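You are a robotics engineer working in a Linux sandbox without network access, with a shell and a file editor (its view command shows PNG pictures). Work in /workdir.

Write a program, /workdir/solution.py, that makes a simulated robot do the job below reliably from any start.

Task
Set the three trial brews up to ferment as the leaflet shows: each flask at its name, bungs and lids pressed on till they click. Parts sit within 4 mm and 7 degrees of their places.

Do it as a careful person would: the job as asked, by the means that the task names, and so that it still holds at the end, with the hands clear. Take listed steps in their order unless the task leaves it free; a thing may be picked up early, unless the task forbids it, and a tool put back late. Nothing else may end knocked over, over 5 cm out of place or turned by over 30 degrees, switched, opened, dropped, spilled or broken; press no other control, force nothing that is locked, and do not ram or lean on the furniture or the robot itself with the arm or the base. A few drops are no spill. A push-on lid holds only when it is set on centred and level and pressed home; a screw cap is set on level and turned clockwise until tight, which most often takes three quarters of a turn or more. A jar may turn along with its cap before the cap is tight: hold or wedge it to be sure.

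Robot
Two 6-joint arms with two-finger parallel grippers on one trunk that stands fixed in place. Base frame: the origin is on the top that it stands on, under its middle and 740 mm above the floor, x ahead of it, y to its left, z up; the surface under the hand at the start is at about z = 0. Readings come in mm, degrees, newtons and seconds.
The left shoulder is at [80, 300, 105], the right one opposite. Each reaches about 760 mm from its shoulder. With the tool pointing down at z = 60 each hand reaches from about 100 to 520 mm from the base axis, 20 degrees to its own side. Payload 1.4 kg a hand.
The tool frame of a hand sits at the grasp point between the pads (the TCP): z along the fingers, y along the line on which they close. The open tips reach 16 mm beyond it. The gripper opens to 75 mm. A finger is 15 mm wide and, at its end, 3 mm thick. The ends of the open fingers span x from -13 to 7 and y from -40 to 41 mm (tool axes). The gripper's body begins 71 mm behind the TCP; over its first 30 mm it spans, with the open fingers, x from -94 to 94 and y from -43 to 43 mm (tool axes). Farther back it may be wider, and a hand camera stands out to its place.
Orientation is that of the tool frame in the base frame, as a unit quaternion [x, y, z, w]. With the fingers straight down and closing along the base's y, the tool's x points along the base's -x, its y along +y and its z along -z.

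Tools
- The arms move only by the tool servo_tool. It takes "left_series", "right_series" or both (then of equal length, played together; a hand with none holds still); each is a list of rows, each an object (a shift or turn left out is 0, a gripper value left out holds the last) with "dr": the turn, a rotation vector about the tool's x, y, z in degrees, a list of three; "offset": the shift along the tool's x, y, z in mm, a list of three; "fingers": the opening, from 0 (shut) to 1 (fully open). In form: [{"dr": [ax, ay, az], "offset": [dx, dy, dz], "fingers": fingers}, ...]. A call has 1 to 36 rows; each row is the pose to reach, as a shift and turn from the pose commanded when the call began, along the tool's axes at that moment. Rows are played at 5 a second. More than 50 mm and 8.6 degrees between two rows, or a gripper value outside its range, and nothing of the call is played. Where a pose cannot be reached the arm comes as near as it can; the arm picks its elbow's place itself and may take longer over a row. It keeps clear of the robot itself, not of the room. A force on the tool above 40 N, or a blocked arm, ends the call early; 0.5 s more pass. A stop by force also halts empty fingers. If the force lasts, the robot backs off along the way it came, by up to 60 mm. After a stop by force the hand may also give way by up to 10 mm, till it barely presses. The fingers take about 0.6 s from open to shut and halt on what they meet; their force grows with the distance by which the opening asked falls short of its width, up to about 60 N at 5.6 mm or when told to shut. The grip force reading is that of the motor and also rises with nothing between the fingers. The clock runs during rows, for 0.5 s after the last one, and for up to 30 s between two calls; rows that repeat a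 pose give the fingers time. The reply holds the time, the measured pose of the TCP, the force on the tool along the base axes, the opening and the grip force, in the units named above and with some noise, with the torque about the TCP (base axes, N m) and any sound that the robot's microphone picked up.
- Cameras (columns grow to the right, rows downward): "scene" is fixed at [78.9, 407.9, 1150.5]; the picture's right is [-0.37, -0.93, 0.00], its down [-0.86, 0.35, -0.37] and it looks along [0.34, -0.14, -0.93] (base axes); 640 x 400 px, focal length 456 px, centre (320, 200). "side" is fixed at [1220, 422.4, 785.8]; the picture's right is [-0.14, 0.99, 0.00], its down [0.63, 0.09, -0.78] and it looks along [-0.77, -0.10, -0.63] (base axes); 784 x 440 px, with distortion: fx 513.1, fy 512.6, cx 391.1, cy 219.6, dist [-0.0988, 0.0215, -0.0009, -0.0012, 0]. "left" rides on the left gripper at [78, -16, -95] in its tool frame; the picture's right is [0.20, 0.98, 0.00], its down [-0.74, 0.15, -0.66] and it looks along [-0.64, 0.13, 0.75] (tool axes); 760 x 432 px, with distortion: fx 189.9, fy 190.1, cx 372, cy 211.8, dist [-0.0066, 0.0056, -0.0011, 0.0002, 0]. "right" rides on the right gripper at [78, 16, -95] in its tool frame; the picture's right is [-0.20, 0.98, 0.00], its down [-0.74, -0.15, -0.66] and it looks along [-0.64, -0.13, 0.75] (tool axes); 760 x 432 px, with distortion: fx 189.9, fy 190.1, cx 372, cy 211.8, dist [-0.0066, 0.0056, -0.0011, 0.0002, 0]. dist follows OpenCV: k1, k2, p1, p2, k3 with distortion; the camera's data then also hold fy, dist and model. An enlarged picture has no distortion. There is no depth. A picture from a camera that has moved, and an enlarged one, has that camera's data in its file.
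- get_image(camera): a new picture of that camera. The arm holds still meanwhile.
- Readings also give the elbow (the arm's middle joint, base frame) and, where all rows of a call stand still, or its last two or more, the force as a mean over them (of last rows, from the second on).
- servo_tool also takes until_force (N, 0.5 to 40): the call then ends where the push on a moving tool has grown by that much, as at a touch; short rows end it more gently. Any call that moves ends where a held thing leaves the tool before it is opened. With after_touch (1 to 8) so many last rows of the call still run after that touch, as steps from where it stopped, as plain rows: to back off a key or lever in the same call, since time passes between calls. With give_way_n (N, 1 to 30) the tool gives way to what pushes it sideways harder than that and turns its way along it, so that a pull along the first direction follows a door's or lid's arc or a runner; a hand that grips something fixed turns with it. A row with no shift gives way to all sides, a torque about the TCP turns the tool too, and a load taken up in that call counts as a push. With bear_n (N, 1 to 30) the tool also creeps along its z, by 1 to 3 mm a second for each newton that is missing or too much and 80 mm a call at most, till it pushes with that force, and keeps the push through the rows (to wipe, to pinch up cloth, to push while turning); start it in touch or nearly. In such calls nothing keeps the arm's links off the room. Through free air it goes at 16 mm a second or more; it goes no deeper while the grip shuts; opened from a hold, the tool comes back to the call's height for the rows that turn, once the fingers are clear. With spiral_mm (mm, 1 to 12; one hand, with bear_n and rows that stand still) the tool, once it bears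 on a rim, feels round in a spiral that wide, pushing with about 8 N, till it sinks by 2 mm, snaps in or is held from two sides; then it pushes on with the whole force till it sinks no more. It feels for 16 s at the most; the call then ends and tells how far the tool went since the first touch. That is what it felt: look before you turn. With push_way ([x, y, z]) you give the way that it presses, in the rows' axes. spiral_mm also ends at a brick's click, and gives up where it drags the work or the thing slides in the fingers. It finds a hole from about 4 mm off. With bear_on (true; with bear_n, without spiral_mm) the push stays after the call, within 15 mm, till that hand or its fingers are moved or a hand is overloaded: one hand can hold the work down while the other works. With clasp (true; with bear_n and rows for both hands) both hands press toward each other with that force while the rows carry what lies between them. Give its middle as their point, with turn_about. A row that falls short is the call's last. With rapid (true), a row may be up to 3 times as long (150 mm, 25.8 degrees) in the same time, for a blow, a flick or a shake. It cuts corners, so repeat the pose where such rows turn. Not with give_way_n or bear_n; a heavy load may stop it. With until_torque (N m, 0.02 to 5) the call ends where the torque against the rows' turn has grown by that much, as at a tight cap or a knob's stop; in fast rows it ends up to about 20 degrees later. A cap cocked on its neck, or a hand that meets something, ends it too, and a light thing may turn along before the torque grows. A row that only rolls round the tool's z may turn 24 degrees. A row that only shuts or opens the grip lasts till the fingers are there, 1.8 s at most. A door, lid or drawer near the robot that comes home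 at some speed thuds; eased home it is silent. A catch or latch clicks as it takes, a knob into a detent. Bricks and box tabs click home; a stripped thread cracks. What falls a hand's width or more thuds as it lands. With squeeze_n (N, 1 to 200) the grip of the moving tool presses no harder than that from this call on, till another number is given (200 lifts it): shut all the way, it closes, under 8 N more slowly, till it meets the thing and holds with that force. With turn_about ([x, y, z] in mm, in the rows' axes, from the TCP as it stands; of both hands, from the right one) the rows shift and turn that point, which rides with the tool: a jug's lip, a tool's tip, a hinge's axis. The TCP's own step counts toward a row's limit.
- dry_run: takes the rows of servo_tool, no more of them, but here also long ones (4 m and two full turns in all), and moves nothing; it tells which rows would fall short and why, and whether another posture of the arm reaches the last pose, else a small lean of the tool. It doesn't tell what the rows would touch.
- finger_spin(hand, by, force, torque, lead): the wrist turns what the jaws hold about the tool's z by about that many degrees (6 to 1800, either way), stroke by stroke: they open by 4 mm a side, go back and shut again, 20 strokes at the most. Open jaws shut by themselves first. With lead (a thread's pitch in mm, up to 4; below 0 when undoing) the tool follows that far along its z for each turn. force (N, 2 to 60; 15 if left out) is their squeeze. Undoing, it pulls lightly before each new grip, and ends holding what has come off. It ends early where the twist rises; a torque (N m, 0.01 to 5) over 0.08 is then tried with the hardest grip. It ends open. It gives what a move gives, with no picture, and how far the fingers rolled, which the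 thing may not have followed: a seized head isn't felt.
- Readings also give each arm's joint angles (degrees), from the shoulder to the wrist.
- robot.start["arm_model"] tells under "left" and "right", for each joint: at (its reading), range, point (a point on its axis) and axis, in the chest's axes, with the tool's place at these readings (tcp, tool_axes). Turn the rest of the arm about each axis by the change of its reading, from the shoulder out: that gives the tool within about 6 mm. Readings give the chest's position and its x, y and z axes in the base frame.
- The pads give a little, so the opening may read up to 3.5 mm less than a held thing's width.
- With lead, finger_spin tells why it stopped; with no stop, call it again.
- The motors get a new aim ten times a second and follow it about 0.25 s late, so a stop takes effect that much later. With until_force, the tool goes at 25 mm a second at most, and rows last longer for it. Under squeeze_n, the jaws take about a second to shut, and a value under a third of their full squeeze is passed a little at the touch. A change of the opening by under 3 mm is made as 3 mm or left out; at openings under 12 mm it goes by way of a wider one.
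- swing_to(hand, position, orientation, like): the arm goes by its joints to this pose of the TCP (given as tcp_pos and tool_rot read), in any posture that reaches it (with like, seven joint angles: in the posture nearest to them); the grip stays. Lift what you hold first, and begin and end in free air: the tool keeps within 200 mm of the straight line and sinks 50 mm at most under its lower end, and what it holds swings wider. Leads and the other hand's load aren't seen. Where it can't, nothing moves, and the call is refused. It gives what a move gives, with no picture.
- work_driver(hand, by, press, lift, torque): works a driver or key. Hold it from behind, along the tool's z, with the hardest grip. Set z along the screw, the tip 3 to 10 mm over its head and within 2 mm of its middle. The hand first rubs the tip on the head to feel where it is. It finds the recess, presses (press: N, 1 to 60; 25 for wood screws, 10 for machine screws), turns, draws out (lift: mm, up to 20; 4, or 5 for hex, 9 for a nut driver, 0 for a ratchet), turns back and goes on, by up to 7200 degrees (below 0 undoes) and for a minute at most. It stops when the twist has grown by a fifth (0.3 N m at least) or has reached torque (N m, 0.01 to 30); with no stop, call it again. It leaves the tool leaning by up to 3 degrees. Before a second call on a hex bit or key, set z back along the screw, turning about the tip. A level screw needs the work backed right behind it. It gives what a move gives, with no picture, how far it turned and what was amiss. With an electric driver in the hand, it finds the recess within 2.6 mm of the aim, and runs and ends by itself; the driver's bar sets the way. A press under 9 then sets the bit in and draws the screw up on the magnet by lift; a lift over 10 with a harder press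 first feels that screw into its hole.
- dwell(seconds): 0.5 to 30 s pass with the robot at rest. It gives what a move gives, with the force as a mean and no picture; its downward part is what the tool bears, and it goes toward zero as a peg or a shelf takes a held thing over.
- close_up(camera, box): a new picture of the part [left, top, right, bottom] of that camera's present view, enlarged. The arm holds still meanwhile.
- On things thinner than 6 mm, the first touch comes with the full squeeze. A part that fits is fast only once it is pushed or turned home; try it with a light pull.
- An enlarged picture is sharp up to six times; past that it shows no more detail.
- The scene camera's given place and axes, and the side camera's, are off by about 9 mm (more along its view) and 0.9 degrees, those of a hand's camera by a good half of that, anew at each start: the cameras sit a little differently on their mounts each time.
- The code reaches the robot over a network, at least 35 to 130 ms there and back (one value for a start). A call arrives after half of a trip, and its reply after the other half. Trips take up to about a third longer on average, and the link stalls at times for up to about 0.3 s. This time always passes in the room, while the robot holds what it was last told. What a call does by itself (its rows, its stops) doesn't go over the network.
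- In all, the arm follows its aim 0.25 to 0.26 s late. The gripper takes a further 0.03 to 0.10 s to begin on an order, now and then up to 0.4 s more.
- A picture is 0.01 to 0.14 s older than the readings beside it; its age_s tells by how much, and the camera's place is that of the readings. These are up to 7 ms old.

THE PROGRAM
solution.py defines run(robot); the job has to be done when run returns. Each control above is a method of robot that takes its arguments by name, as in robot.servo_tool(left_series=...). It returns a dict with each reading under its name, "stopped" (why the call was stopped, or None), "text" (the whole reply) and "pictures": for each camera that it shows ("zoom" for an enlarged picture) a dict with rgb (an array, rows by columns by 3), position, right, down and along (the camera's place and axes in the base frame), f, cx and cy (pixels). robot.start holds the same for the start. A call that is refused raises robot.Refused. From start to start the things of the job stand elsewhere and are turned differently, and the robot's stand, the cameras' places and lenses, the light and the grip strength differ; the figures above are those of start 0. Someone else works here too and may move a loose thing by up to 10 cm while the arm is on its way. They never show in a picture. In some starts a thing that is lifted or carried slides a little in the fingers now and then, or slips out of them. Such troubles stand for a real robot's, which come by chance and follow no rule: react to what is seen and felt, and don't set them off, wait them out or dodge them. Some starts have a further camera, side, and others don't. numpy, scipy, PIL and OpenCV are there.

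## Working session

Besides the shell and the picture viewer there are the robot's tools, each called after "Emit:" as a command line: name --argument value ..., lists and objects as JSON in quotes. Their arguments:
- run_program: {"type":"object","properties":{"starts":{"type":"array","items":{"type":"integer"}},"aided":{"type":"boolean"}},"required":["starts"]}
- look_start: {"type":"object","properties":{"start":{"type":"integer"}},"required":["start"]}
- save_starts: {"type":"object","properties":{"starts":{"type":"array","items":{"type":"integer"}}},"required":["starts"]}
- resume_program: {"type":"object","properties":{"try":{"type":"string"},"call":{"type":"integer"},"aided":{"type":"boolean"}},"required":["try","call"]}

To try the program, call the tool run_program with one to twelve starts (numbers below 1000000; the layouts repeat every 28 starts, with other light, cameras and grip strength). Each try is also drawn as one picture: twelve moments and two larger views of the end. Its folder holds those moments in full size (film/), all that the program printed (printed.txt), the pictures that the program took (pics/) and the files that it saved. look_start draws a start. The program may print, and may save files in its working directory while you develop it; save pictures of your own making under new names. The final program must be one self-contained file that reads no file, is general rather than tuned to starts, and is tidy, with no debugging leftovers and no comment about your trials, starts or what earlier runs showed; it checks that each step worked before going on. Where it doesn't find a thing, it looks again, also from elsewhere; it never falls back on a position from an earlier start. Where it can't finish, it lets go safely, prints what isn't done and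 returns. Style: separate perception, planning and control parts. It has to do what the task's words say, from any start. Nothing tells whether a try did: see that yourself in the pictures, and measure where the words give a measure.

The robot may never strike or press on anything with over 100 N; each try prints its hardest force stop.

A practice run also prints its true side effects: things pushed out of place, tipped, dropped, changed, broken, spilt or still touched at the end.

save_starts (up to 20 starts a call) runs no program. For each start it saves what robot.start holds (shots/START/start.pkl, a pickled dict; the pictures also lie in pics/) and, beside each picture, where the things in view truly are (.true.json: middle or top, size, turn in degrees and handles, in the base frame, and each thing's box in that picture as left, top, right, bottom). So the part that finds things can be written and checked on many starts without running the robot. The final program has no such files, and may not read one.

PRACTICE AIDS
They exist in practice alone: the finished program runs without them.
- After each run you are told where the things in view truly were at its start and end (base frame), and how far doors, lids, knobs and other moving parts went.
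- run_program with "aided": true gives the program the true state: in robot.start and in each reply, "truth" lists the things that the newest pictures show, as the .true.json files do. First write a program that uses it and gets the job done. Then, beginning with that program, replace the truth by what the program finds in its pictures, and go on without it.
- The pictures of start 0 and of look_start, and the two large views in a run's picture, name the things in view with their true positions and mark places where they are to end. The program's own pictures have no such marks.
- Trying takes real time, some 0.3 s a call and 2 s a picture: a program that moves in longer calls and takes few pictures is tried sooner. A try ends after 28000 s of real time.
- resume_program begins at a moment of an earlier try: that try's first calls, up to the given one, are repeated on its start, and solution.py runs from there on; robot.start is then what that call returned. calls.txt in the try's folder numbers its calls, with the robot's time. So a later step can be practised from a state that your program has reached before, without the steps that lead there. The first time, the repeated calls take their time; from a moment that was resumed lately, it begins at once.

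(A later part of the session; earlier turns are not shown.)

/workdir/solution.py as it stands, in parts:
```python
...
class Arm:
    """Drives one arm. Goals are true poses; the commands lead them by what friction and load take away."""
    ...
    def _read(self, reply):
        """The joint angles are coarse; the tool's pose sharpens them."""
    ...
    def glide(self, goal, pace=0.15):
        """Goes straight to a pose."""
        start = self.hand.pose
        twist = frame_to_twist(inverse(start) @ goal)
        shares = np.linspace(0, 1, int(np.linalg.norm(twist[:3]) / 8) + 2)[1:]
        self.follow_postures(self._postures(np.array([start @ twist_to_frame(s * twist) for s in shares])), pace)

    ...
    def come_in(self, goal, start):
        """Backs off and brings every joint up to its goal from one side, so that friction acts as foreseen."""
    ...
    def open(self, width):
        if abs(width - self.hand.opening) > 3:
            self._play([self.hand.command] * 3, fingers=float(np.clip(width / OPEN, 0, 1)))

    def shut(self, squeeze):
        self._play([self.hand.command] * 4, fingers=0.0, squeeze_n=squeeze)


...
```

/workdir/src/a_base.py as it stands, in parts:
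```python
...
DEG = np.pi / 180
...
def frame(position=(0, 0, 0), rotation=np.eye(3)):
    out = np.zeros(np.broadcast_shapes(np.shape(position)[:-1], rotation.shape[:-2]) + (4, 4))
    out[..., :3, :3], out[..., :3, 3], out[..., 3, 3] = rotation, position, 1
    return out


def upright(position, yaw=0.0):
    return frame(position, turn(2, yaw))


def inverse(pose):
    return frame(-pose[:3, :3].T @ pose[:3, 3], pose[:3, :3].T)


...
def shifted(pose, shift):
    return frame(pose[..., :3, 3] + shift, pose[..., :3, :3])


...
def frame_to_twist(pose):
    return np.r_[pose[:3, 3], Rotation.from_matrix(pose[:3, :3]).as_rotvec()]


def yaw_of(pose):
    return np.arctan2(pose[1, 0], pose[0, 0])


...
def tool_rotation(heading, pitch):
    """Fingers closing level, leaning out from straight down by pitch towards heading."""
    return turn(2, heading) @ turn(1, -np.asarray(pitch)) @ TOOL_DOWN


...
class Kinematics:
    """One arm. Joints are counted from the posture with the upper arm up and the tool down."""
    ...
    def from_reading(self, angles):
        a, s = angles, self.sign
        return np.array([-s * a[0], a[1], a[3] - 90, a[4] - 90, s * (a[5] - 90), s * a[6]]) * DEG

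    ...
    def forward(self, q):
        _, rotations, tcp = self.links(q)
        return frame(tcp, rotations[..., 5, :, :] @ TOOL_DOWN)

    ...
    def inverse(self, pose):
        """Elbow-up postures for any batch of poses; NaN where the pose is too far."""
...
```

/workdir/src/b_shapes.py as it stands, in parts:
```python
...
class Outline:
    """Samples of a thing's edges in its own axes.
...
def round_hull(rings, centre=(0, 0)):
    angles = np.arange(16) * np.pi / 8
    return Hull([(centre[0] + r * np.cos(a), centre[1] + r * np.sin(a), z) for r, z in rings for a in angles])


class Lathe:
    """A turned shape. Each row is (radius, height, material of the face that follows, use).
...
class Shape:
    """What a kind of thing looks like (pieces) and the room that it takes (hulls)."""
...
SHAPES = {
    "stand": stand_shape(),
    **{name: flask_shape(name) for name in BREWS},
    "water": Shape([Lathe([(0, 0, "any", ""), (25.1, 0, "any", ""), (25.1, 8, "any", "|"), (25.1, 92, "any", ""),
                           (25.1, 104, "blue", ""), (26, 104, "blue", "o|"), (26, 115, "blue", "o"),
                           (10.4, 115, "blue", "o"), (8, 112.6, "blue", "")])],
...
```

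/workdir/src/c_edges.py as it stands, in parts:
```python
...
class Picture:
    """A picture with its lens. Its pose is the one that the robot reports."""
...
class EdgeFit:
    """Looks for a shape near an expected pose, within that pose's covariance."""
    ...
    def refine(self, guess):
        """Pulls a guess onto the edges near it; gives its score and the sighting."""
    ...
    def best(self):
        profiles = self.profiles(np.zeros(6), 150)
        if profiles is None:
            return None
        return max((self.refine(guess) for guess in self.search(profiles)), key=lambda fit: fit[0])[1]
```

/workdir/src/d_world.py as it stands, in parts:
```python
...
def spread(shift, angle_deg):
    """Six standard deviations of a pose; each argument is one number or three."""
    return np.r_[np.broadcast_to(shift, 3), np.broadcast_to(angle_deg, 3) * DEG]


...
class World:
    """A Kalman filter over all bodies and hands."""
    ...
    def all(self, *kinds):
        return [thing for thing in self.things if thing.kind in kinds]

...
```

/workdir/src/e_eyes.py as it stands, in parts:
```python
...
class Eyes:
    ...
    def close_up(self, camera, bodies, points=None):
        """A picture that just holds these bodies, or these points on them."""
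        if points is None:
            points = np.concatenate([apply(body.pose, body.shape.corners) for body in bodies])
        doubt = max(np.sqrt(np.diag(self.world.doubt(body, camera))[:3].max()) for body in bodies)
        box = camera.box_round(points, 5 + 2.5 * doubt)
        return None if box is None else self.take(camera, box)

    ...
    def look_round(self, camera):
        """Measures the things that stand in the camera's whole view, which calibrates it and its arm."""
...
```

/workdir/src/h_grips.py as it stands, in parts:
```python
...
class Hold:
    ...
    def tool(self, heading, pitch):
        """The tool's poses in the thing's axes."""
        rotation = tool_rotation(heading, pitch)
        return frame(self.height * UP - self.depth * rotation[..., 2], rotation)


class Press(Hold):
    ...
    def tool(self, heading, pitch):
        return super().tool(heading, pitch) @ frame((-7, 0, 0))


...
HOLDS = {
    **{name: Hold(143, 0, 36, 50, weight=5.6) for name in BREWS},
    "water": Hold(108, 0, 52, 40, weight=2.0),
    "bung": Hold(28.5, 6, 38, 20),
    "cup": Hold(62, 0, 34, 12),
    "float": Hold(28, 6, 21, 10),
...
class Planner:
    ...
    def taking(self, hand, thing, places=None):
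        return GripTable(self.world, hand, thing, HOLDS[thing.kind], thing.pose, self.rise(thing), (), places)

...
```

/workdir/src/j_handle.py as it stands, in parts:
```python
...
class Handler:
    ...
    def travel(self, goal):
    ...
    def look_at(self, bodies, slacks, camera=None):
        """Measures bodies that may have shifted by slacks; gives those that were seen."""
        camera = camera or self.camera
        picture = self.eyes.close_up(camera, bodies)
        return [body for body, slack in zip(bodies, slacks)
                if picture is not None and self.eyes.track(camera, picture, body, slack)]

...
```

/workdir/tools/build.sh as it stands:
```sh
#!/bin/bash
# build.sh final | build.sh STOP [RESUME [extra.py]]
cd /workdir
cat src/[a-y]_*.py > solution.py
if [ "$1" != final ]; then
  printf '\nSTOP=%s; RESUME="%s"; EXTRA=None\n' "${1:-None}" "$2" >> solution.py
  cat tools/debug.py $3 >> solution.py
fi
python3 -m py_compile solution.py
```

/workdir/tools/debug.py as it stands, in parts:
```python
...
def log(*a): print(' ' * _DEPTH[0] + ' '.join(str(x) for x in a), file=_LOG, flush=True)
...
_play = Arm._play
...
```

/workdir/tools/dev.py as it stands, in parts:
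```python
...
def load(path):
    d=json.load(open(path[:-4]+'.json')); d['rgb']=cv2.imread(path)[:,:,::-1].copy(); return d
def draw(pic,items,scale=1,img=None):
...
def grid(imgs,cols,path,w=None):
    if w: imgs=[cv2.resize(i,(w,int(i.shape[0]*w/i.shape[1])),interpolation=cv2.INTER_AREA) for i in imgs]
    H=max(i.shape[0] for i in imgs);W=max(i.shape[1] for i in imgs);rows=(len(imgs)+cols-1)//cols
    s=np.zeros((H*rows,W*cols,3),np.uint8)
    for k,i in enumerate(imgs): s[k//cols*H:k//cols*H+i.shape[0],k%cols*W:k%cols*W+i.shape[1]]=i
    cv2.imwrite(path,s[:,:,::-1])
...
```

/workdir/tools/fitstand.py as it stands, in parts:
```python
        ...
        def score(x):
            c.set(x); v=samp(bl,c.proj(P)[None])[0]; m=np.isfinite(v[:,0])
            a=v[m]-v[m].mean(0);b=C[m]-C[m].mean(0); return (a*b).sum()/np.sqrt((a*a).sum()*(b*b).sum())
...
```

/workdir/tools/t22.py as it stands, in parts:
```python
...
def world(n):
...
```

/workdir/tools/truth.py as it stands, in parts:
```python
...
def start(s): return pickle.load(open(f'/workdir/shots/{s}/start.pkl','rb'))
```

View /workdir/out/m.png

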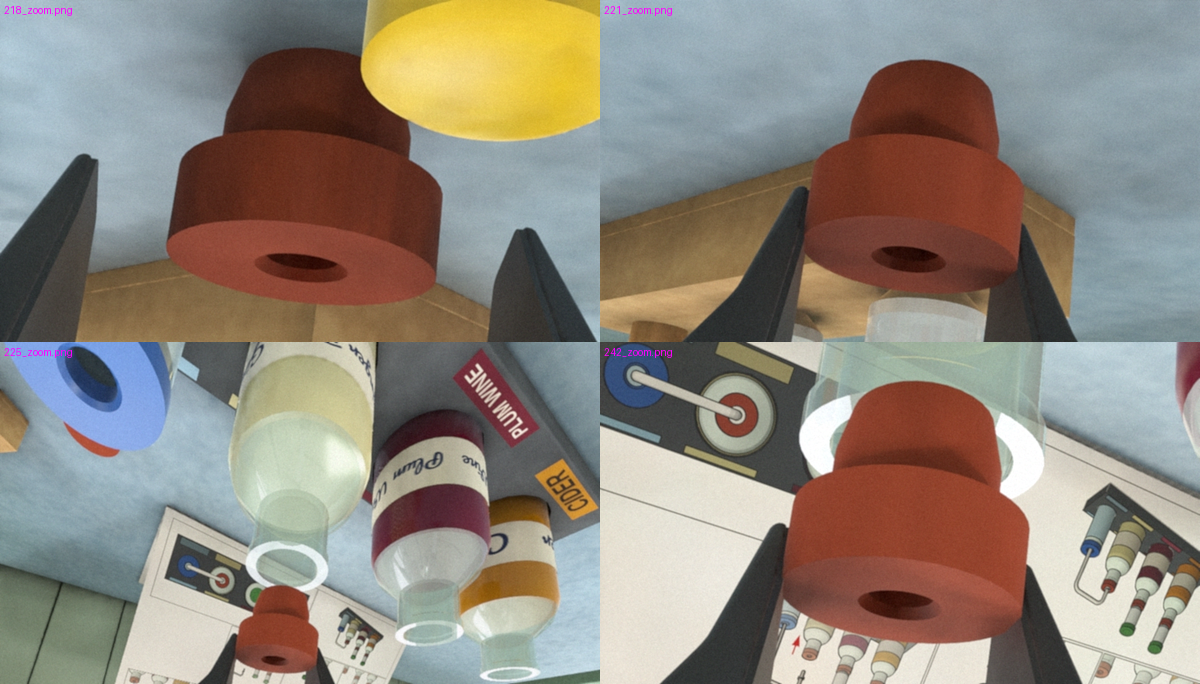

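```bash
cd /workdir && cat > tools/t24.py <<'EOF'
exec(open('/workdir/tools/dev.py').read())
class Sq:
    def __init__(s, shape, M): s.shape, s.M = shape, M; s.pieces=shape.pieces
    def outline(s, eye):
        o = s.shape.outline(np.linalg.solve(s.M, eye))
        return Outline(o.points @ s.M.T, o.tangents @ s.M.T, o.inward @ s.M.T, o.inner, o.outer, o.seen)
st = pickle.load(open('shots/0/start.pkl','rb'))
K = Kinematics('left'); mount = inverse(K.forward(K.from_reading(st['left_joint angles']))) @ Picture(st['pictures']['left']).pose
imgs=[]
for f in ('221','242'):
    pic = Picture(load(f'runs/016_start0/pics/{f}_zoom.png'))
    exp = inverse(mount) @ inverse(HOLDS['bung'].tool(0., 35*DEG))
    res=[]
    for sy in (1,.93,.9,.87,.84):
        row=[]
        for sx,sz in ((1,1),(1.04,1),(1.08,1),(1.04,1.04),(1.0,1.04)):
            sh=Sq(SHAPES['bung'],np.diag([sx,sy,sz]))
            s=EdgeFit(pic,sh,exp,np.diag(spread(3,(3,3,1))**2),lambda p:np.zeros(len(p),bool),np.random.default_rng(0)).best()
            row.append(round(s.quality,2)); res.append((s.quality,sx,sy,sz,s,sh))
        print(f,sy,row)
    q,sx,sy,sz,s,sh=max(res,key=lambda r:r[0]); print(sx,sy,sz,(mount@s.pose)[:3,3])
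    imgs.append(draw(pic,[(sh,s.pose,(0,255,255))]))
grid(imgs,2,'out/m.png',600)
EOF
python3 tools/t24.py
```

```text
221 1 [np.float64(0.38), np.float64(0.38), np.float64(0.38), np.float64(0.41), np.float64(0.41)]
221 0.93 [np.float64(0.56), np.float64(0.59), np.float64(0.61), np.float64(0.74), np.float64(0.69)]
221 0.9 [np.float64(0.7), np.float64(0.74), np.float64(0.77), np.float64(0.75), np.float64(0.78)]
221 0.87 [np.float64(0.77), np.float64(0.74), np.float64(0.71), np.float64(0.61), np.float64(0.63)]
221 0.84 [np.float64(0.62), np.float64(0.59), np.float64(0.58), np.float64(0.52), np.float64(0.53)]
1.0 0.9 1.04 [16.31 -3.72 31.54]
242 1 [np.float64(0.37), np.float64(0.37), np.float64(0.37), np.float64(0.42), np.float64(0.4)]
242 0.93 [np.float64(0.56), np.float64(0.57), np.float64(0.59), np.float64(0.75), np.float64(0.69)]
242 0.9 [np.float64(0.7), np.float64(0.75), np.float64(0.79), np.float64(0.77), np.float64(0.81)]
242 0.87 [np.float64(0.8), np.float64(0.76), np.float64(0.71), np.float64(0.63), np.float64(0.66)]
242 0.84 [np.float64(0.64), np.float64(0.61), np.float64(0.6), np.float64(0.57), np.float64(0.54)]
1.0 0.9 1.04 [16.33 -3.74 31.52]
```

```bash
cd /workdir && cat > tools/x2.py <<'EOF'
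def EXTRA(job):
    out = []
    hand = job.world.hands['left']; H = job.handlers[hand]; arm = H.arm
    for kind in ('bung', 'lid', 'float', 'cup'):
        tabs = [(t, job.planner.taking(hand, t)) for t in job.world.all(kind)]
        thing, tab = max(tabs, key=lambda x: x[1].score.max())
        grip = tab.grip(np.unravel_index(tab.score.argmax(), tab.score.shape)); hold = HOLDS[kind]
        def goal():
            pose = thing.pose
            return pose @ hold.tool(grip.heading - yaw_of(pose), grip.pitch)
        arm.open(hold.opening); H.travel(shifted(goal(), grip.away)); job.eyes.look_round(H.camera); H.look_at([thing], [H.NUDGED])
        arm.glide(shifted(goal(), 0.35 * grip.away))
        for _ in range(4):
            arm.come_in(goal(), shifted(goal(), 0.25 * grip.away)); H.look_at([thing], [H.NUDGED])
            if np.linalg.norm(goal()[:3, 3] - hand.pose[:3, 3]) < 1.5: break
        for sq in (0, 5, 10, 20, 40):
            if sq: arm.shut(sq)
            pic = job.eyes.close_up(H.camera, [thing])
            out.append(dict(kind=kind, sq=sq, opening=hand.opening, force=SPY.last['left_finger_force'], pic={k: v for k, v in vars(pic).items()},
                            pose=inverse(H.camera.pose) @ thing.pose, tool=inverse(H.camera.pose) @ hand.pose))
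        arm.open(hold.opening); arm.bias = np.zeros(6); arm.glide(shifted(hand.pose, grip.away))
    pickle.dump(out, open('sq.pkl', 'wb'))
EOF
tools/build.sh None /workdir/runs/013_start0/ck_178.pkl tools/x2.py
```

```text
(no output)
```

Emit:
resume_program --try "runs/013_start0" --call 178 --aided true

```text
start 0: the program ran to its end; ended at 352 s after 85 calls; force stops 0; side effects: none; picture: runs/017_start0/film.png
truly, at the start (base frame, mm): flask stand middle [441.0, 209.0, 12.0], turned -139.0 degrees; cider flask middle [576.0, 471.0, 78.0], turned -145.0 degrees; plum wine flask middle [725.0, 341.0, 78.0], turned -140.0 degrees; ginger beer flask middle [659.0, 579.0, 78.0], turned -106.0 degrees; catch jar middle [628.0, 212.0, 58.0], turned -134.0 degrees; airlock cup middle [347.0, -98.0, 52.0], turned -99.0 degrees; airlock float middle [253.0, 36.0, 15.0], turned -136.0 degrees; airlock cup middle [335.0, -167.0, 52.0], turned -99.0 degrees; airlock float middle [94.0, 69.0, 15.0], turned -147.0 degrees; blow-off tube middle [370.0, -247.0, 88.0], turned 173.0 degrees; bored bung middle [391.0, -5.0, 14.0], turned -153.0 degrees; bored bung middle [277.0, -21.0, 14.0], turned -101.0 degrees; bored bung middle [168.0, -124.0, 14.0], turned -133.0 degrees; airlock lid middle [141.0, -39.0, 6.0], turned -133.0 degrees; airlock lid middle [128.0, -183.0, 6.0], turned -140.0 degrees; airlock holder middle [335.0, -172.0, 35.0], turned -99.0 degrees
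truly, at the end (base frame, mm): flask stand middle [441.0, 209.0, 12.0], turned -139.0 degrees; cider flask middle [555.0, 299.0, 86.0], turned -163.0 degrees; plum wine flask middle [473.0, 231.0, 86.0], turned -168.0 degrees; ginger beer flask middle [395.0, 162.0, 86.0], turned -142.0 degrees; catch jar middle [328.0, 102.0, 66.0], turned -163.0 degrees; airlock cup middle [348.0, -97.0, 52.0], turned -99.0 degrees; airlock float middle [256.0, 36.0, 15.0], turned -134.0 degrees; airlock cup middle [336.0, -167.0, 52.0], turned -99.0 degrees; airlock float middle [94.0, 69.0, 15.0], turned -147.0 degrees; blow-off tube middle [370.0, -247.0, 88.0], turned 173.0 degrees; bored bung middle [391.0, -5.0, 14.0], turned -153.0 degrees; bored bung middle [279.0, -20.0, 14.0], turned -100.0 degrees; bored bung middle [168.0, -124.0, 14.0], turned -133.0 degrees; airlock lid middle [142.0, -41.0, 6.0], turned -132.0 degrees; airlock lid middle [128.0, -183.0, 6.0], turned -140.0 degrees; airlock holder middle [335.0, -172.0, 35.0], turned -99.0 degrees
calls 263 sim 352 real 134 wait 125
```

```bash
cd /workdir && cat > tools/t25.py <<'EOF'
exec(open('/workdir/tools/dev.py').read())
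from scipy.optimize import minimize
class Sq:
    def __init__(s, shape, M): s.shape, s.M = shape, M; s.pieces=shape.pieces
    def outline(s, eye):
        o = s.shape.outline(np.linalg.solve(s.M, eye))
        return Outline(o.points @ s.M.T, o.tangents @ s.M.T, o.inward @ s.M.T, o.inner, o.outer, o.seen)
D=pickle.load(open('runs/017_start0/sq.pkl','rb')); imgs=[]
for d in D:
    pic=Picture.__new__(Picture); pic.__dict__.update(d['pic'])
    local=inverse(d['tool'])@d['pose']
    y=local[:3,:3].T@np.array([0,1.,0]); pose=d['pose']@upright((0,0,0),np.arctan2(y[1],y[0])-np.pi/2)
    best=None
    for sy in np.arange(1.0,.72,-.02):
        for sb in (1,1.02,1.04,1.06):
          for sz in (1,sb) if sb>1 else (1,):
            sh=Sq(SHAPES[d['kind']],np.diag([sb,sy,sz]))
            f=EdgeFit(pic,sh,pose,np.diag(spread((.4,2,.1),(.3,.3,.1))**2),lambda p:np.zeros(len(p),bool),np.random.default_rng(0))
            fits=[f.refine(np.linalg.solve(f.spread,[0,dy,0,0,0,0])) for dy in (-2,0,2)]
            sc,s=max(fits,key=lambda x:x[0])
            if best is None or sc>best[0]: best=(sc,sb,sy,sz,s,sh)
    sc,sb,sy,sz,s,sh=best
    print(d['kind'],d['sq'],d['opening'],d['force'],'scale',sb,round(sy,2),sz,'q',round(s.quality,2),'shift',frame_to_twist(inverse(pose)@s.pose)[:3],'in tool',(inverse(d['tool'])@s.pose)[:3,3])
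    if d['sq'] in (0,10,40): imgs.append(draw(pic,[(sh,s.pose,(0,255,255))]))
grid(imgs,3,'out/m.png',400)
EOF
python3 tools/t25.py
```

```text
bung 0 62.1 0.0 scale 1.02 1.0 1 q 0.73 shift [ 0.06 -0.07  0.03] in tool [16.53 -1.15 28.69]
bung 5 35.5 6.0 scale 1.02 0.96 1 q 0.72 shift [0.75 2.56 0.07] in tool [19.84  0.07 27.69]
bung 10 33.8 10.8 scale 1.02 0.92 1 q 0.73 shift [0.71 3.08 0.06] in tool [19.96 -0.04 27.64]
bung 20 32.5 16.2 scale 1.02 0.88 1 q 0.74 shift [0.38 2.94 0.14] in tool [20.27 -0.05 27.34]
bung 40 29.6 33.4 scale 1.02 0.82 1 q 0.69 shift [0.87 3.53 0.  ] in tool [19.94  0.03 27.78]
lid 0 68.3 0.0 scale 1 1.0 1 q 0.5 shift [ 0.71  0.39 -0.33] in tool [ 6.11  0.37 18.61]
lid 5 41.7 7.3 scale 1 1.0 1 q 0.39 shift [ 0.94  0.87 -0.14] in tool [ 6.33  0.56 18.63]
lid 10 41.7 7.6 scale 1.02 1.0 1 q 0.39 shift [ 1.08  0.91 -0.13] in tool [ 6.37  0.24 18.65]
lid 20 41.3 15.8 scale 1.02 1.0 1.02 q 0.39 shift [ 1.36  1.18 -0.31] in tool [ 6.57  0.53 18.77]
lid 40 41.0 35.4 scale 1.06 0.98 1.06 q 0.45 shift [0.68 1.65 0.01] in tool [ 7.78  0.28 18.1 ]
float 0 46.9 0.0 scale 1.02 1.0 1 q 0.8 shift [ 0.36 -0.14 -0.06] in tool [16.33 -0.84 28.87]
float 5 20.2 7.7 scale 1 1.0 1 q 0.72 shift [0.9  3.61 0.07] in tool [19.56  0.06 28.56]
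float 10 20.2 7.6 scale 1 1.0 1 q 0.72 shift [0.97 3.49 0.06] in tool [19.59  0.06 28.57]
float 20 19.9 16.0 scale 1 1.0 1 q 0.71 shift [1.08 3.65 0.12] in tool [19.57  0.1  28.68]
float 40 19.6 35.4 scale 1 1.0 1 q 0.7 shift [1.06 3.46 0.19] in tool [19.65  0.1  28.57]
cup 0 59.7 0.0 scale 1 1.0 1 q 0.64 shift [0.04 0.03 0.1 ] in tool [39.53  0.02 47.27]
cup 5 33.0 7.4 scale 1 1.0 1 q 0.64 shift [ 0.14  1.8  -0.33] in tool [43.31  0.55 46.54]
cup 10 33.0 7.4 scale 1 1.0 1 q 0.65 shift [ 0.32  1.69 -0.41] in tool [43.15  0.45 46.72]
cup 20 32.6 16.2 scale 1 1.0 1 q 0.65 shift [-0.09  1.67 -0.24] in tool [43.26  0.33 46.2 ]
cup 40 32.1 35.0 scale 1 1.0 1 q 0.63 shift [-0.06  1.91 -0.21] in tool [43.17  0.56 46.2 ]
```

View /workdir/out/m.png

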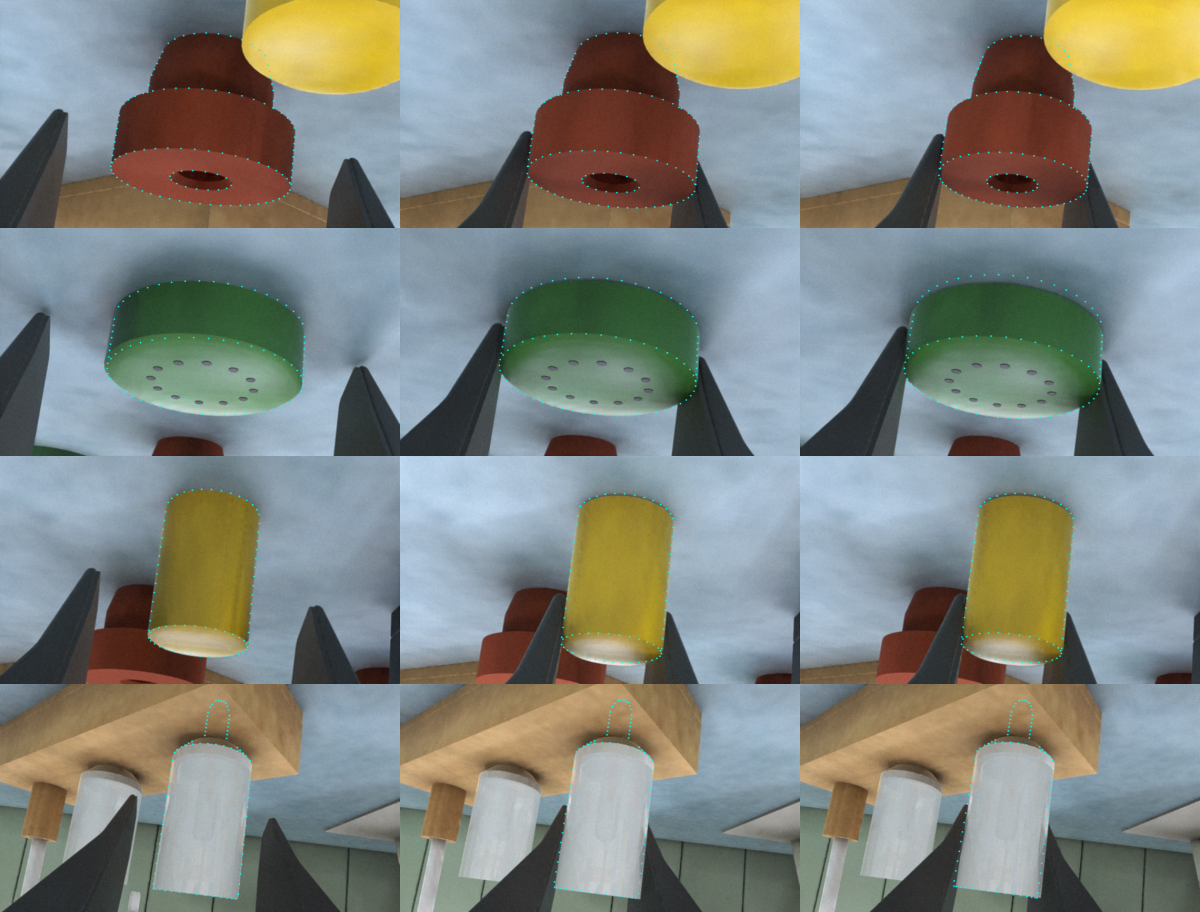

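```bash
cd /workdir && python3 - <<'EOF'
exec(open('/workdir/tools/dev.py').read())
M=pickle.load(open('runs/017_start0/moves.pkl','rb')); K=Kinematics('left')
for m in M[:14]:
    print(m['n'],m['by'],'moved',(K.forward(m['read'])-K.forward(m['before']))[:3,3],'lag',np.degrees(m['cmds'][-1]-m['read']))
D=pickle.load(open('runs/017_start0/sq.pkl','rb'))
for d in D[:3]: print(d['pose'][:3,3], d['tool'][:3,3], (inverse(d['tool'])@d['pose'])[:3,3])
imgs=[]
for d in [d for d in D if d['kind']=='lid' and d['sq'] in (0,10)]:
    pic=Picture.__new__(Picture); pic.__dict__.update(d['pic']); res=[]
    for r in (20.5,21,21.3,21.6):
        for h in (12,12.5,13,13.5,14):
            sh=Shape([Lathe([(0, 0, "green", ""), (r, 0, "green", "o|"), (r, h, "green", "o"), (0, h, "green", "")],step=2.5)],[round_hull([(21, 0), (21, 12)])])
            s=EdgeFit(pic,sh,d['pose'],np.diag(spread((2,2,.3),(.5,.5,.1))**2),lambda p:np.zeros(len(p),bool),np.random.default_rng(0)).best()
            res.append((round(float(s.quality),2),r,h,frame_to_twist(inverse(d['pose'])@s.pose)[:3],sh,s))
    res.sort(key=lambda x:-x[0]); print([x[:4] for x in res[:4]])
    imgs.append(draw(pic,[(res[0][4],res[0][5].pose,(255,0,255))]))
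grid(imgs,2,'out/m.png',600)
EOF
```

```text
179 follow_postures moved [-269.23 -306.66 -114.91] lag [ 0.34  0.54  0.78 -0.96 -0.4  -0.39]
182 follow_postures moved [  9.23 -20.36 -21.16] lag [-0.15  0.62 -0.61 -0.69 -0.07  0.15]
183 come_in moved [  9.26 -10.44  -9.34] lag [ 0.22  0.56 -0.3  -0.69  0.09  0.34]
185 come_in moved [-3.1   1.87 -2.09] lag [ 0.1   0.6  -0.65 -0.76  0.45  0.54]
187 come_in moved [ 1.06 -0.66  1.37] lag [ 0.14  0.58 -0.64 -0.6   0.26  0.51]
190 shut moved [ 1.47 -2.11  1.15] lag [ 0.09  0.35 -0.36 -0.01  0.22  0.42]
192 shut moved [-0.58  0.62 -0.06] lag [ 0.04  0.36 -0.36 -0.01  0.25  0.43]
194 shut moved [-0.82  0.52 -0.06] lag [ 0.05  0.36 -0.35 -0.01  0.25  0.42]
196 shut moved [-0.74  0.7  -0.07] lag [ 0.03  0.36 -0.35 -0.01  0.24  0.43]
198 open moved [-0.83  0.48  0.04] lag [ 0.04  0.37 -0.35  0.01  0.23  0.4 ]
199 follow_postures moved [-15.84  31.06  29.81] lag [ 0.09 -0.68  0.58  0.47 -0.34 -0.22]
200 open moved [-0.43  0.5  -0.31] lag [-0.1  -0.68  0.59  0.28  0.17  0.  ]
201 follow_postures moved [-138.67  -15.7   -16.98] lag [-0.46 -0.07  0.32 -0.62  0.34  0.31]
204 follow_postures moved [  5.23 -22.31 -18.06] lag [-0.01  0.64 -0.68 -0.77 -0.07 -0.42]
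[ -1.11 -33.38 133.79] [ -3.21  -2.08 123.04] [16.6  -1.08 28.68]
[ -1.69 -35.55 130.07] [ -3.21  -2.08 123.04] [20.48 -2.49 27.31]
[ -2.29 -35.69 129.89] [ -3.21  -2.08 123.04] [20.58 -3.12 27.27]
[(0.54, 21, 12.5, array([-0.78, -0.22, -0.63])), (0.54, 21.3, 12.5, array([-1.61, -0.3 , -0.93])), (0.53, 20.5, 12.5, array([1.05, 0.2 , 0.21])), (0.53, 21.6, 12, array([-3.15, -0.78, -1.45]))]
[(0.47, 21.6, 12, array([-3.38, -1.73, -1.23])), (0.46, 20.5, 13, array([ 0.11, -0.98, -0.21])), (0.46, 21, 13, array([-1.56, -1.39, -0.96])), (0.46, 21.3, 13, array([-2.1 , -1.67, -1.17]))]
```

View /workdir/out/m.png

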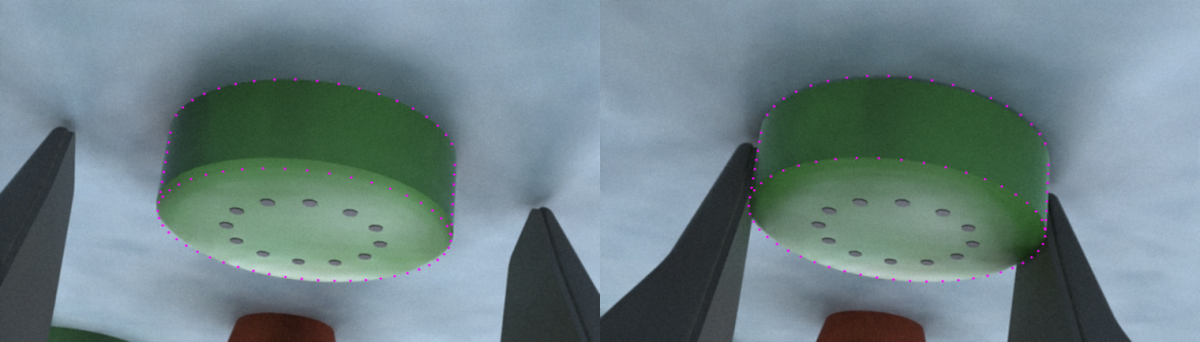

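```bash
cd /workdir && python3 - <<'EOF'
exec(open('/workdir/tools/dev.py').read())
M=pickle.load(open('runs/017_start0/moves.pkl','rb')); K=Kinematics('left')
calls=open('runs/017_start0/calls.txt').read().split('\n'); print(calls[178:184])
fs=sorted(glob.glob('runs/017_start0/pics/*.json')); print(fs[:4], open(fs[1]).read())
D=pickle.load(open('runs/017_start0/sq.pkl','rb'))
sh=[m for m in M if m['by']=='shut']
for m,d in zip(sh,[d for d in D if d['sq']]):
    mt=inverse(K.forward(m['read']))@d['pic']['pose']; print(d['kind'],d['opening'],mt[:3,3],np.degrees(Rotation.from_matrix(mt[:3,:3]).as_rotvec()))
for s in (0,1,2,3):
    st = pickle.load(open(f'shots/{s}/start.pkl','rb'))
    class R: start=st
    w=World(); a=Arm(R,w,'left'); mt=inverse(K.forward(a.hand.read))@Picture(st['pictures']['left']).pose; print('start',s,mt[:3,3],np.degrees(Rotation.from_matrix(mt[:3,:3]).as_rotvec()), K.forward(a.hand.read)[:3,3]-st['left_tcp_pos'])
    T=frame(st['left_tcp_pos'],Rotation.from_quat(st['left_tool_rot']).as_matrix()); mt=inverse(T)@Picture(st['pictures']['left']).pose; print('      ',mt[:3,3],np.degrees(Rotation.from_matrix(mt[:3,:3]).as_rotvec()))
for d in [d for d in D if d['kind']=='lid' and d['sq'] in (0,10)]:
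    pic=Picture.__new__(Picture); pic.__dict__.update(d['pic']); res=[]
    for r in (21.3,):
        for h in (11.5,12,12.5,13):
            sh=Shape([Lathe([(0, 0, "green", ""), (r, 0, "green", "o|"), (r, h, "green", "o"), (0, h, "green", "")],step=2.5)],[round_hull([(21, 0), (21, 12)])])
            s=EdgeFit(pic,sh,d['pose'],np.diag(spread((2,2,2),(2.5,2.5,.1))**2),lambda p:np.zeros(len(p),bool),np.random.default_rng(0)).best()
            tw=frame_to_twist(inverse(d['pose'])@s.pose); print(round(float(s.quality),2),r,h,tw[:3],np.degrees(tw[3:]))
EOF
```

```text
['179 250.6 s servo_tool', '180 250.7 s get_image', '181 251.2 s close_up', '182 253.6 s servo_tool', '183 256.0 s servo_tool', '184 256.1 s close_up']
['runs/017_start0/pics/211_zoom.json', 'runs/017_start0/pics/213_left.json', 'runs/017_start0/pics/214_zoom.json', 'runs/017_start0/pics/217_zoom.json'] {"position": [180.2, 90.6, 100.4], "right": [0.77, 0.6268, -0.1191], "down": [0.2087, -0.0709, 0.9754], "along": [0.6029, -0.7759, -0.1854], "f": 189.9, "cx": 372.0, "cy": 211.8, "fy": 190.1, "dist": [-0.0066, 0.0056, -0.0011, 0.0002, 0], "model": "radial", "age_s": 0.03}
bung 35.5 [ 77.05 -16.71 -94.33] [-34.31 -27.9   74.73]
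bung 33.8 [ 77.03 -16.75 -94.23] [-34.31 -27.9   74.73]
bung 32.5 [ 77.01 -16.77 -94.21] [-34.32 -27.89  74.73]
bung 29.6 [ 77.02 -16.72 -94.22] [-34.32 -27.9   74.72]
lid 41.7 [ 76.88 -16.32 -94.  ] [-34.32 -27.88  74.74]
lid 41.7 [ 76.89 -16.29 -93.94] [-34.32 -27.88  74.73]
lid 41.3 [ 76.81 -16.55 -94.26] [-34.3  -27.86  74.74]
lid 41.0 [ 76.9  -16.42 -94.22] [-34.33 -27.91  74.68]
float 20.2 [ 77.32 -16.93 -94.37] [-34.32 -27.89  74.72]
float 20.2 [ 77.25 -16.99 -94.32] [-34.33 -27.89  74.72]
float 19.9 [ 77.12 -16.9  -94.4 ] [-34.29 -27.86  74.74]
float 19.6 [ 77.1  -16.93 -94.38] [-34.29 -27.88  74.75]
cup 33.0 [ 77.09 -16.76 -94.21] [-34.33 -27.91  74.75]
cup 33.0 [ 77.09 -16.76 -94.21] [-34.33 -27.91  74.74]
cup 32.6 [ 77.09 -16.74 -94.18] [-34.33 -27.91  74.74]
cup 32.1 [ 77.17 -16.73 -94.19] [-34.34 -27.92  74.73]
start 0 [ 77.8  -17.25 -94.73] [-34.35 -27.89  74.7 ] [-0.09  0.03  0.01]
       [ 77.95 -17.07 -94.72] [-34.32 -27.96  74.73]
start 1 [ 77.03 -15.49 -95.11] [-34.19 -27.99  74.74] [-0.02 -0.01 -0.01]
       [ 77.09 -15.37 -95.09] [-34.17 -28.04  74.79]
start 2 [ 77.89 -14.65 -94.76] [-34.42 -27.92  74.75] [ 0.03 -0.02  0.01]
       [ 77.87 -14.57 -94.78] [-34.39 -27.96  74.79]
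start 3 [ 77.44 -14.83 -95.14] [-34.44 -27.95  74.67] [ 0.07 -0.04  0.02]
       [ 77.25 -14.87 -95.26] [-34.38 -27.89  74.68]
0.6 21.3 11.5 [-1.75 -0.45 -0.56] [0.07 0.45 0.  ]
0.52 21.3 12 [-0.76 -0.22 -0.77] [ 0.75 -2.85 -0.  ]
0.55 21.3 12.5 [-1.76 -0.49 -1.58] [ 0.8  -2.86  0.  ]
0.53 21.3 13 [-3.32 -0.84 -2.17] [ 0.61 -1.25  0.  ]
0.5 21.3 11.5 [-1.17 -1.23  0.16] [ 0.07  0.51 -0.  ]
0.41 21.3 12 [-2.39 -1.48 -0.79] [ 0.09  0.71 -0.  ]
0.44 21.3 12.5 [-1.35 -1.25 -0.97] [ 1.15 -2.51 -0.  ]
0.44 21.3 13 [-2.96 -1.71 -1.62] [ 0.56 -1.05 -0.  ]
```

```bash
cd /workdir && cat > tools/x3.py <<'EOF'
def EXTRA(job):
    hand = job.world.hands['left']; H = job.handlers[hand]; arm = H.arm; robot = arm.robot
    def lag(tag): log(tag.ljust(8), np.round(100 * np.degrees(hand.command - hand.read)).astype(int), hand.pose[:3, 3], SPY.t)
    g = hand.pose
    g = frame((330, 330, 230), tool_rotation(0.1, 35 * DEG)); H.travel(g)
    for k, d in enumerate([(0, 0, 10), (-8, 0, 8), (-8, 5, 8), (0, 0, 10)]):
        arm.bias = np.zeros(6)
        arm.come_in(g, shifted(g, d)); lag('come')
        if k % 2 == 0:
            arm._read(robot.dwell(seconds=0.5)); lag('dwell.5')
            arm._read(robot.dwell(seconds=3)); lag('dwell3')
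        arm._play([hand.command] * 4); lag('still')
        arm._play([hand.command] * 4, squeeze_n=20); lag('squeeze')
        arm.open(40); lag('open40')
        arm.open(70); lag('open70')
EOF
tools/build.sh None /workdir/runs/013_start0/ck_178.pkl tools/x3.py
```

```text
(no output)
```

Emit:
resume_program --try "runs/013_start0" --call 178

```text
start 0: the program ran to its end; ended at 293 s after 25 calls; force stops 0; side effects: none; picture: runs/018_start0/film.png
truly, at the start (base frame, mm): flask stand middle [441.0, 209.0, 12.0], turned -139.0 degrees; cider flask middle [576.0, 471.0, 78.0], turned -145.0 degrees; plum wine flask middle [725.0, 341.0, 78.0], turned -140.0 degrees; ginger beer flask middle [659.0, 579.0, 78.0], turned -106.0 degrees; catch jar middle [628.0, 212.0, 58.0], turned -134.0 degrees; airlock cup middle [347.0, -98.0, 52.0], turned -99.0 degrees; airlock float middle [253.0, 36.0, 15.0], turned -136.0 degrees; airlock cup middle [335.0, -167.0, 52.0], turned -99.0 degrees; airlock float middle [94.0, 69.0, 15.0], turned -147.0 degrees; blow-off tube middle [370.0, -247.0, 88.0], turned 173.0 degrees; bored bung middle [391.0, -5.0, 14.0], turned -153.0 degrees; bored bung middle [277.0, -21.0, 14.0], turned -101.0 degrees; bored bung middle [168.0, -124.0, 14.0], turned -133.0 degrees; airlock lid middle [141.0, -39.0, 6.0], turned -133.0 degrees; airlock lid middle [128.0, -183.0, 6.0], turned -140.0 degrees; airlock holder middle [335.0, -172.0, 35.0], turned -99.0 degrees
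truly, at the end (base frame, mm): flask stand middle [441.0, 209.0, 12.0], turned -139.0 degrees; cider flask middle [555.0, 299.0, 86.0], turned -163.0 degrees; plum wine flask middle [473.0, 231.0, 86.0], turned -168.0 degrees; ginger beer flask middle [395.0, 162.0, 86.0], turned -142.0 degrees; catch jar middle [328.0, 102.0, 66.0], turned -163.0 degrees; airlock cup middle [347.0, -98.0, 52.0], turned -99.0 degrees; airlock float middle [253.0, 36.0, 15.0], turned -136.0 degrees; airlock cup middle [335.0, -167.0, 52.0], turned -99.0 degrees; airlock float middle [94.0, 69.0, 15.0], turned -147.0 degrees; blow-off tube middle [370.0, -247.0, 88.0], turned 173.0 degrees; bored bung middle [391.0, -5.0, 14.0], turned -153.0 degrees; bored bung middle [277.0, -21.0, 14.0], turned -101.0 degrees; bored bung middle [168.0, -124.0, 14.0], turned -133.0 degrees; airlock lid middle [141.0, -39.0, 6.0], turned -133.0 degrees; airlock lid middle [128.0, -183.0, 6.0], turned -140.0 degrees; airlock holder middle [335.0, -172.0, 35.0], turned -99.0 degrees
calls 203 sim 293 real 31 wait 30
```

```bash
cd /workdir && cat $(ls -d runs/* | tail -1)/log.txt | grep -v come_in | cut -c1-200
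```

```text
[178 t0] travel 
come     [ 23 -58  93 -83  28  51] [329.7 330.3 230.7] 248.6
dwell.5  [ 23 -58  93 -83  28  51] [329.7 330.3 230.7] 249.6
dwell3   [ 20 -52  84 -79  27  48] [329.5 330.4 230.5] 253.2
still    [ 20 -51  84 -80  27  48] [329.4 330.4 230.5] 254.6
squeeze  [ 29 -52  83 -79  18  50] [329.5 330.3 230.5] 256.0
open40   [  2 -41  35 -30   7  -1] [329.8 332.4 228.9] 258.7
open70   [  2 -41  35 -30   7  -1] [329.8 332.4 228.9] 260.1
come     [-34  42  52 -59  50  37] [328.9 329.7 230.5] 262.3
still    [-33  42  52 -62  50  37] [328.8 329.6 230.3] 263.7
squeeze  [-33  41  51 -61  50  37] [328.8 329.6 230.2] 265.1
open40   [-31  20  26 -37  48  20] [329.7 329.6 228.2] 268.1
open70   [-33  20  25 -38  48  27] [329.6 329.7 228.2] 269.5
come     [-32  23  92 -94  48  59] [328.8 329.8 231.3] 271.7
dwell.5  [-32  25  87 -91  48  59] [328.8 329.8 231.2] 272.8
dwell3   [-31  23  84 -90  48  52] [328.8 329.7 231. ] 276.4
still    [-30  23  83 -90  48  51] [328.8 329.6 230.9] 277.7
squeeze  [-30  22  84 -92  48  52] [328.8 329.6 230.8] 279.1
open40   [-19  23  42 -49  18  -2] [329.5 329.7 229.1] 282.1
open70   [-13  21  42 -52  16  -3] [329.5 329.4 229. ] 283.9
come     [ -7 -31  73 -81  62  76] [328.4 332.2 230.8] 286.1
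still    [ -7 -31  73 -81  62  76] [328.4 332.2 230.8] 287.5
squeeze  [ -7 -28  67 -79  62  76] [328.3 332.2 230.6] 288.9
open40   [ -8 -25  43 -31  19  39] [329.4 333.5 230.1] 291.7
open70   [  2 -25  43 -31  10  30] [329.6 332.4 230.1] 293.1
```

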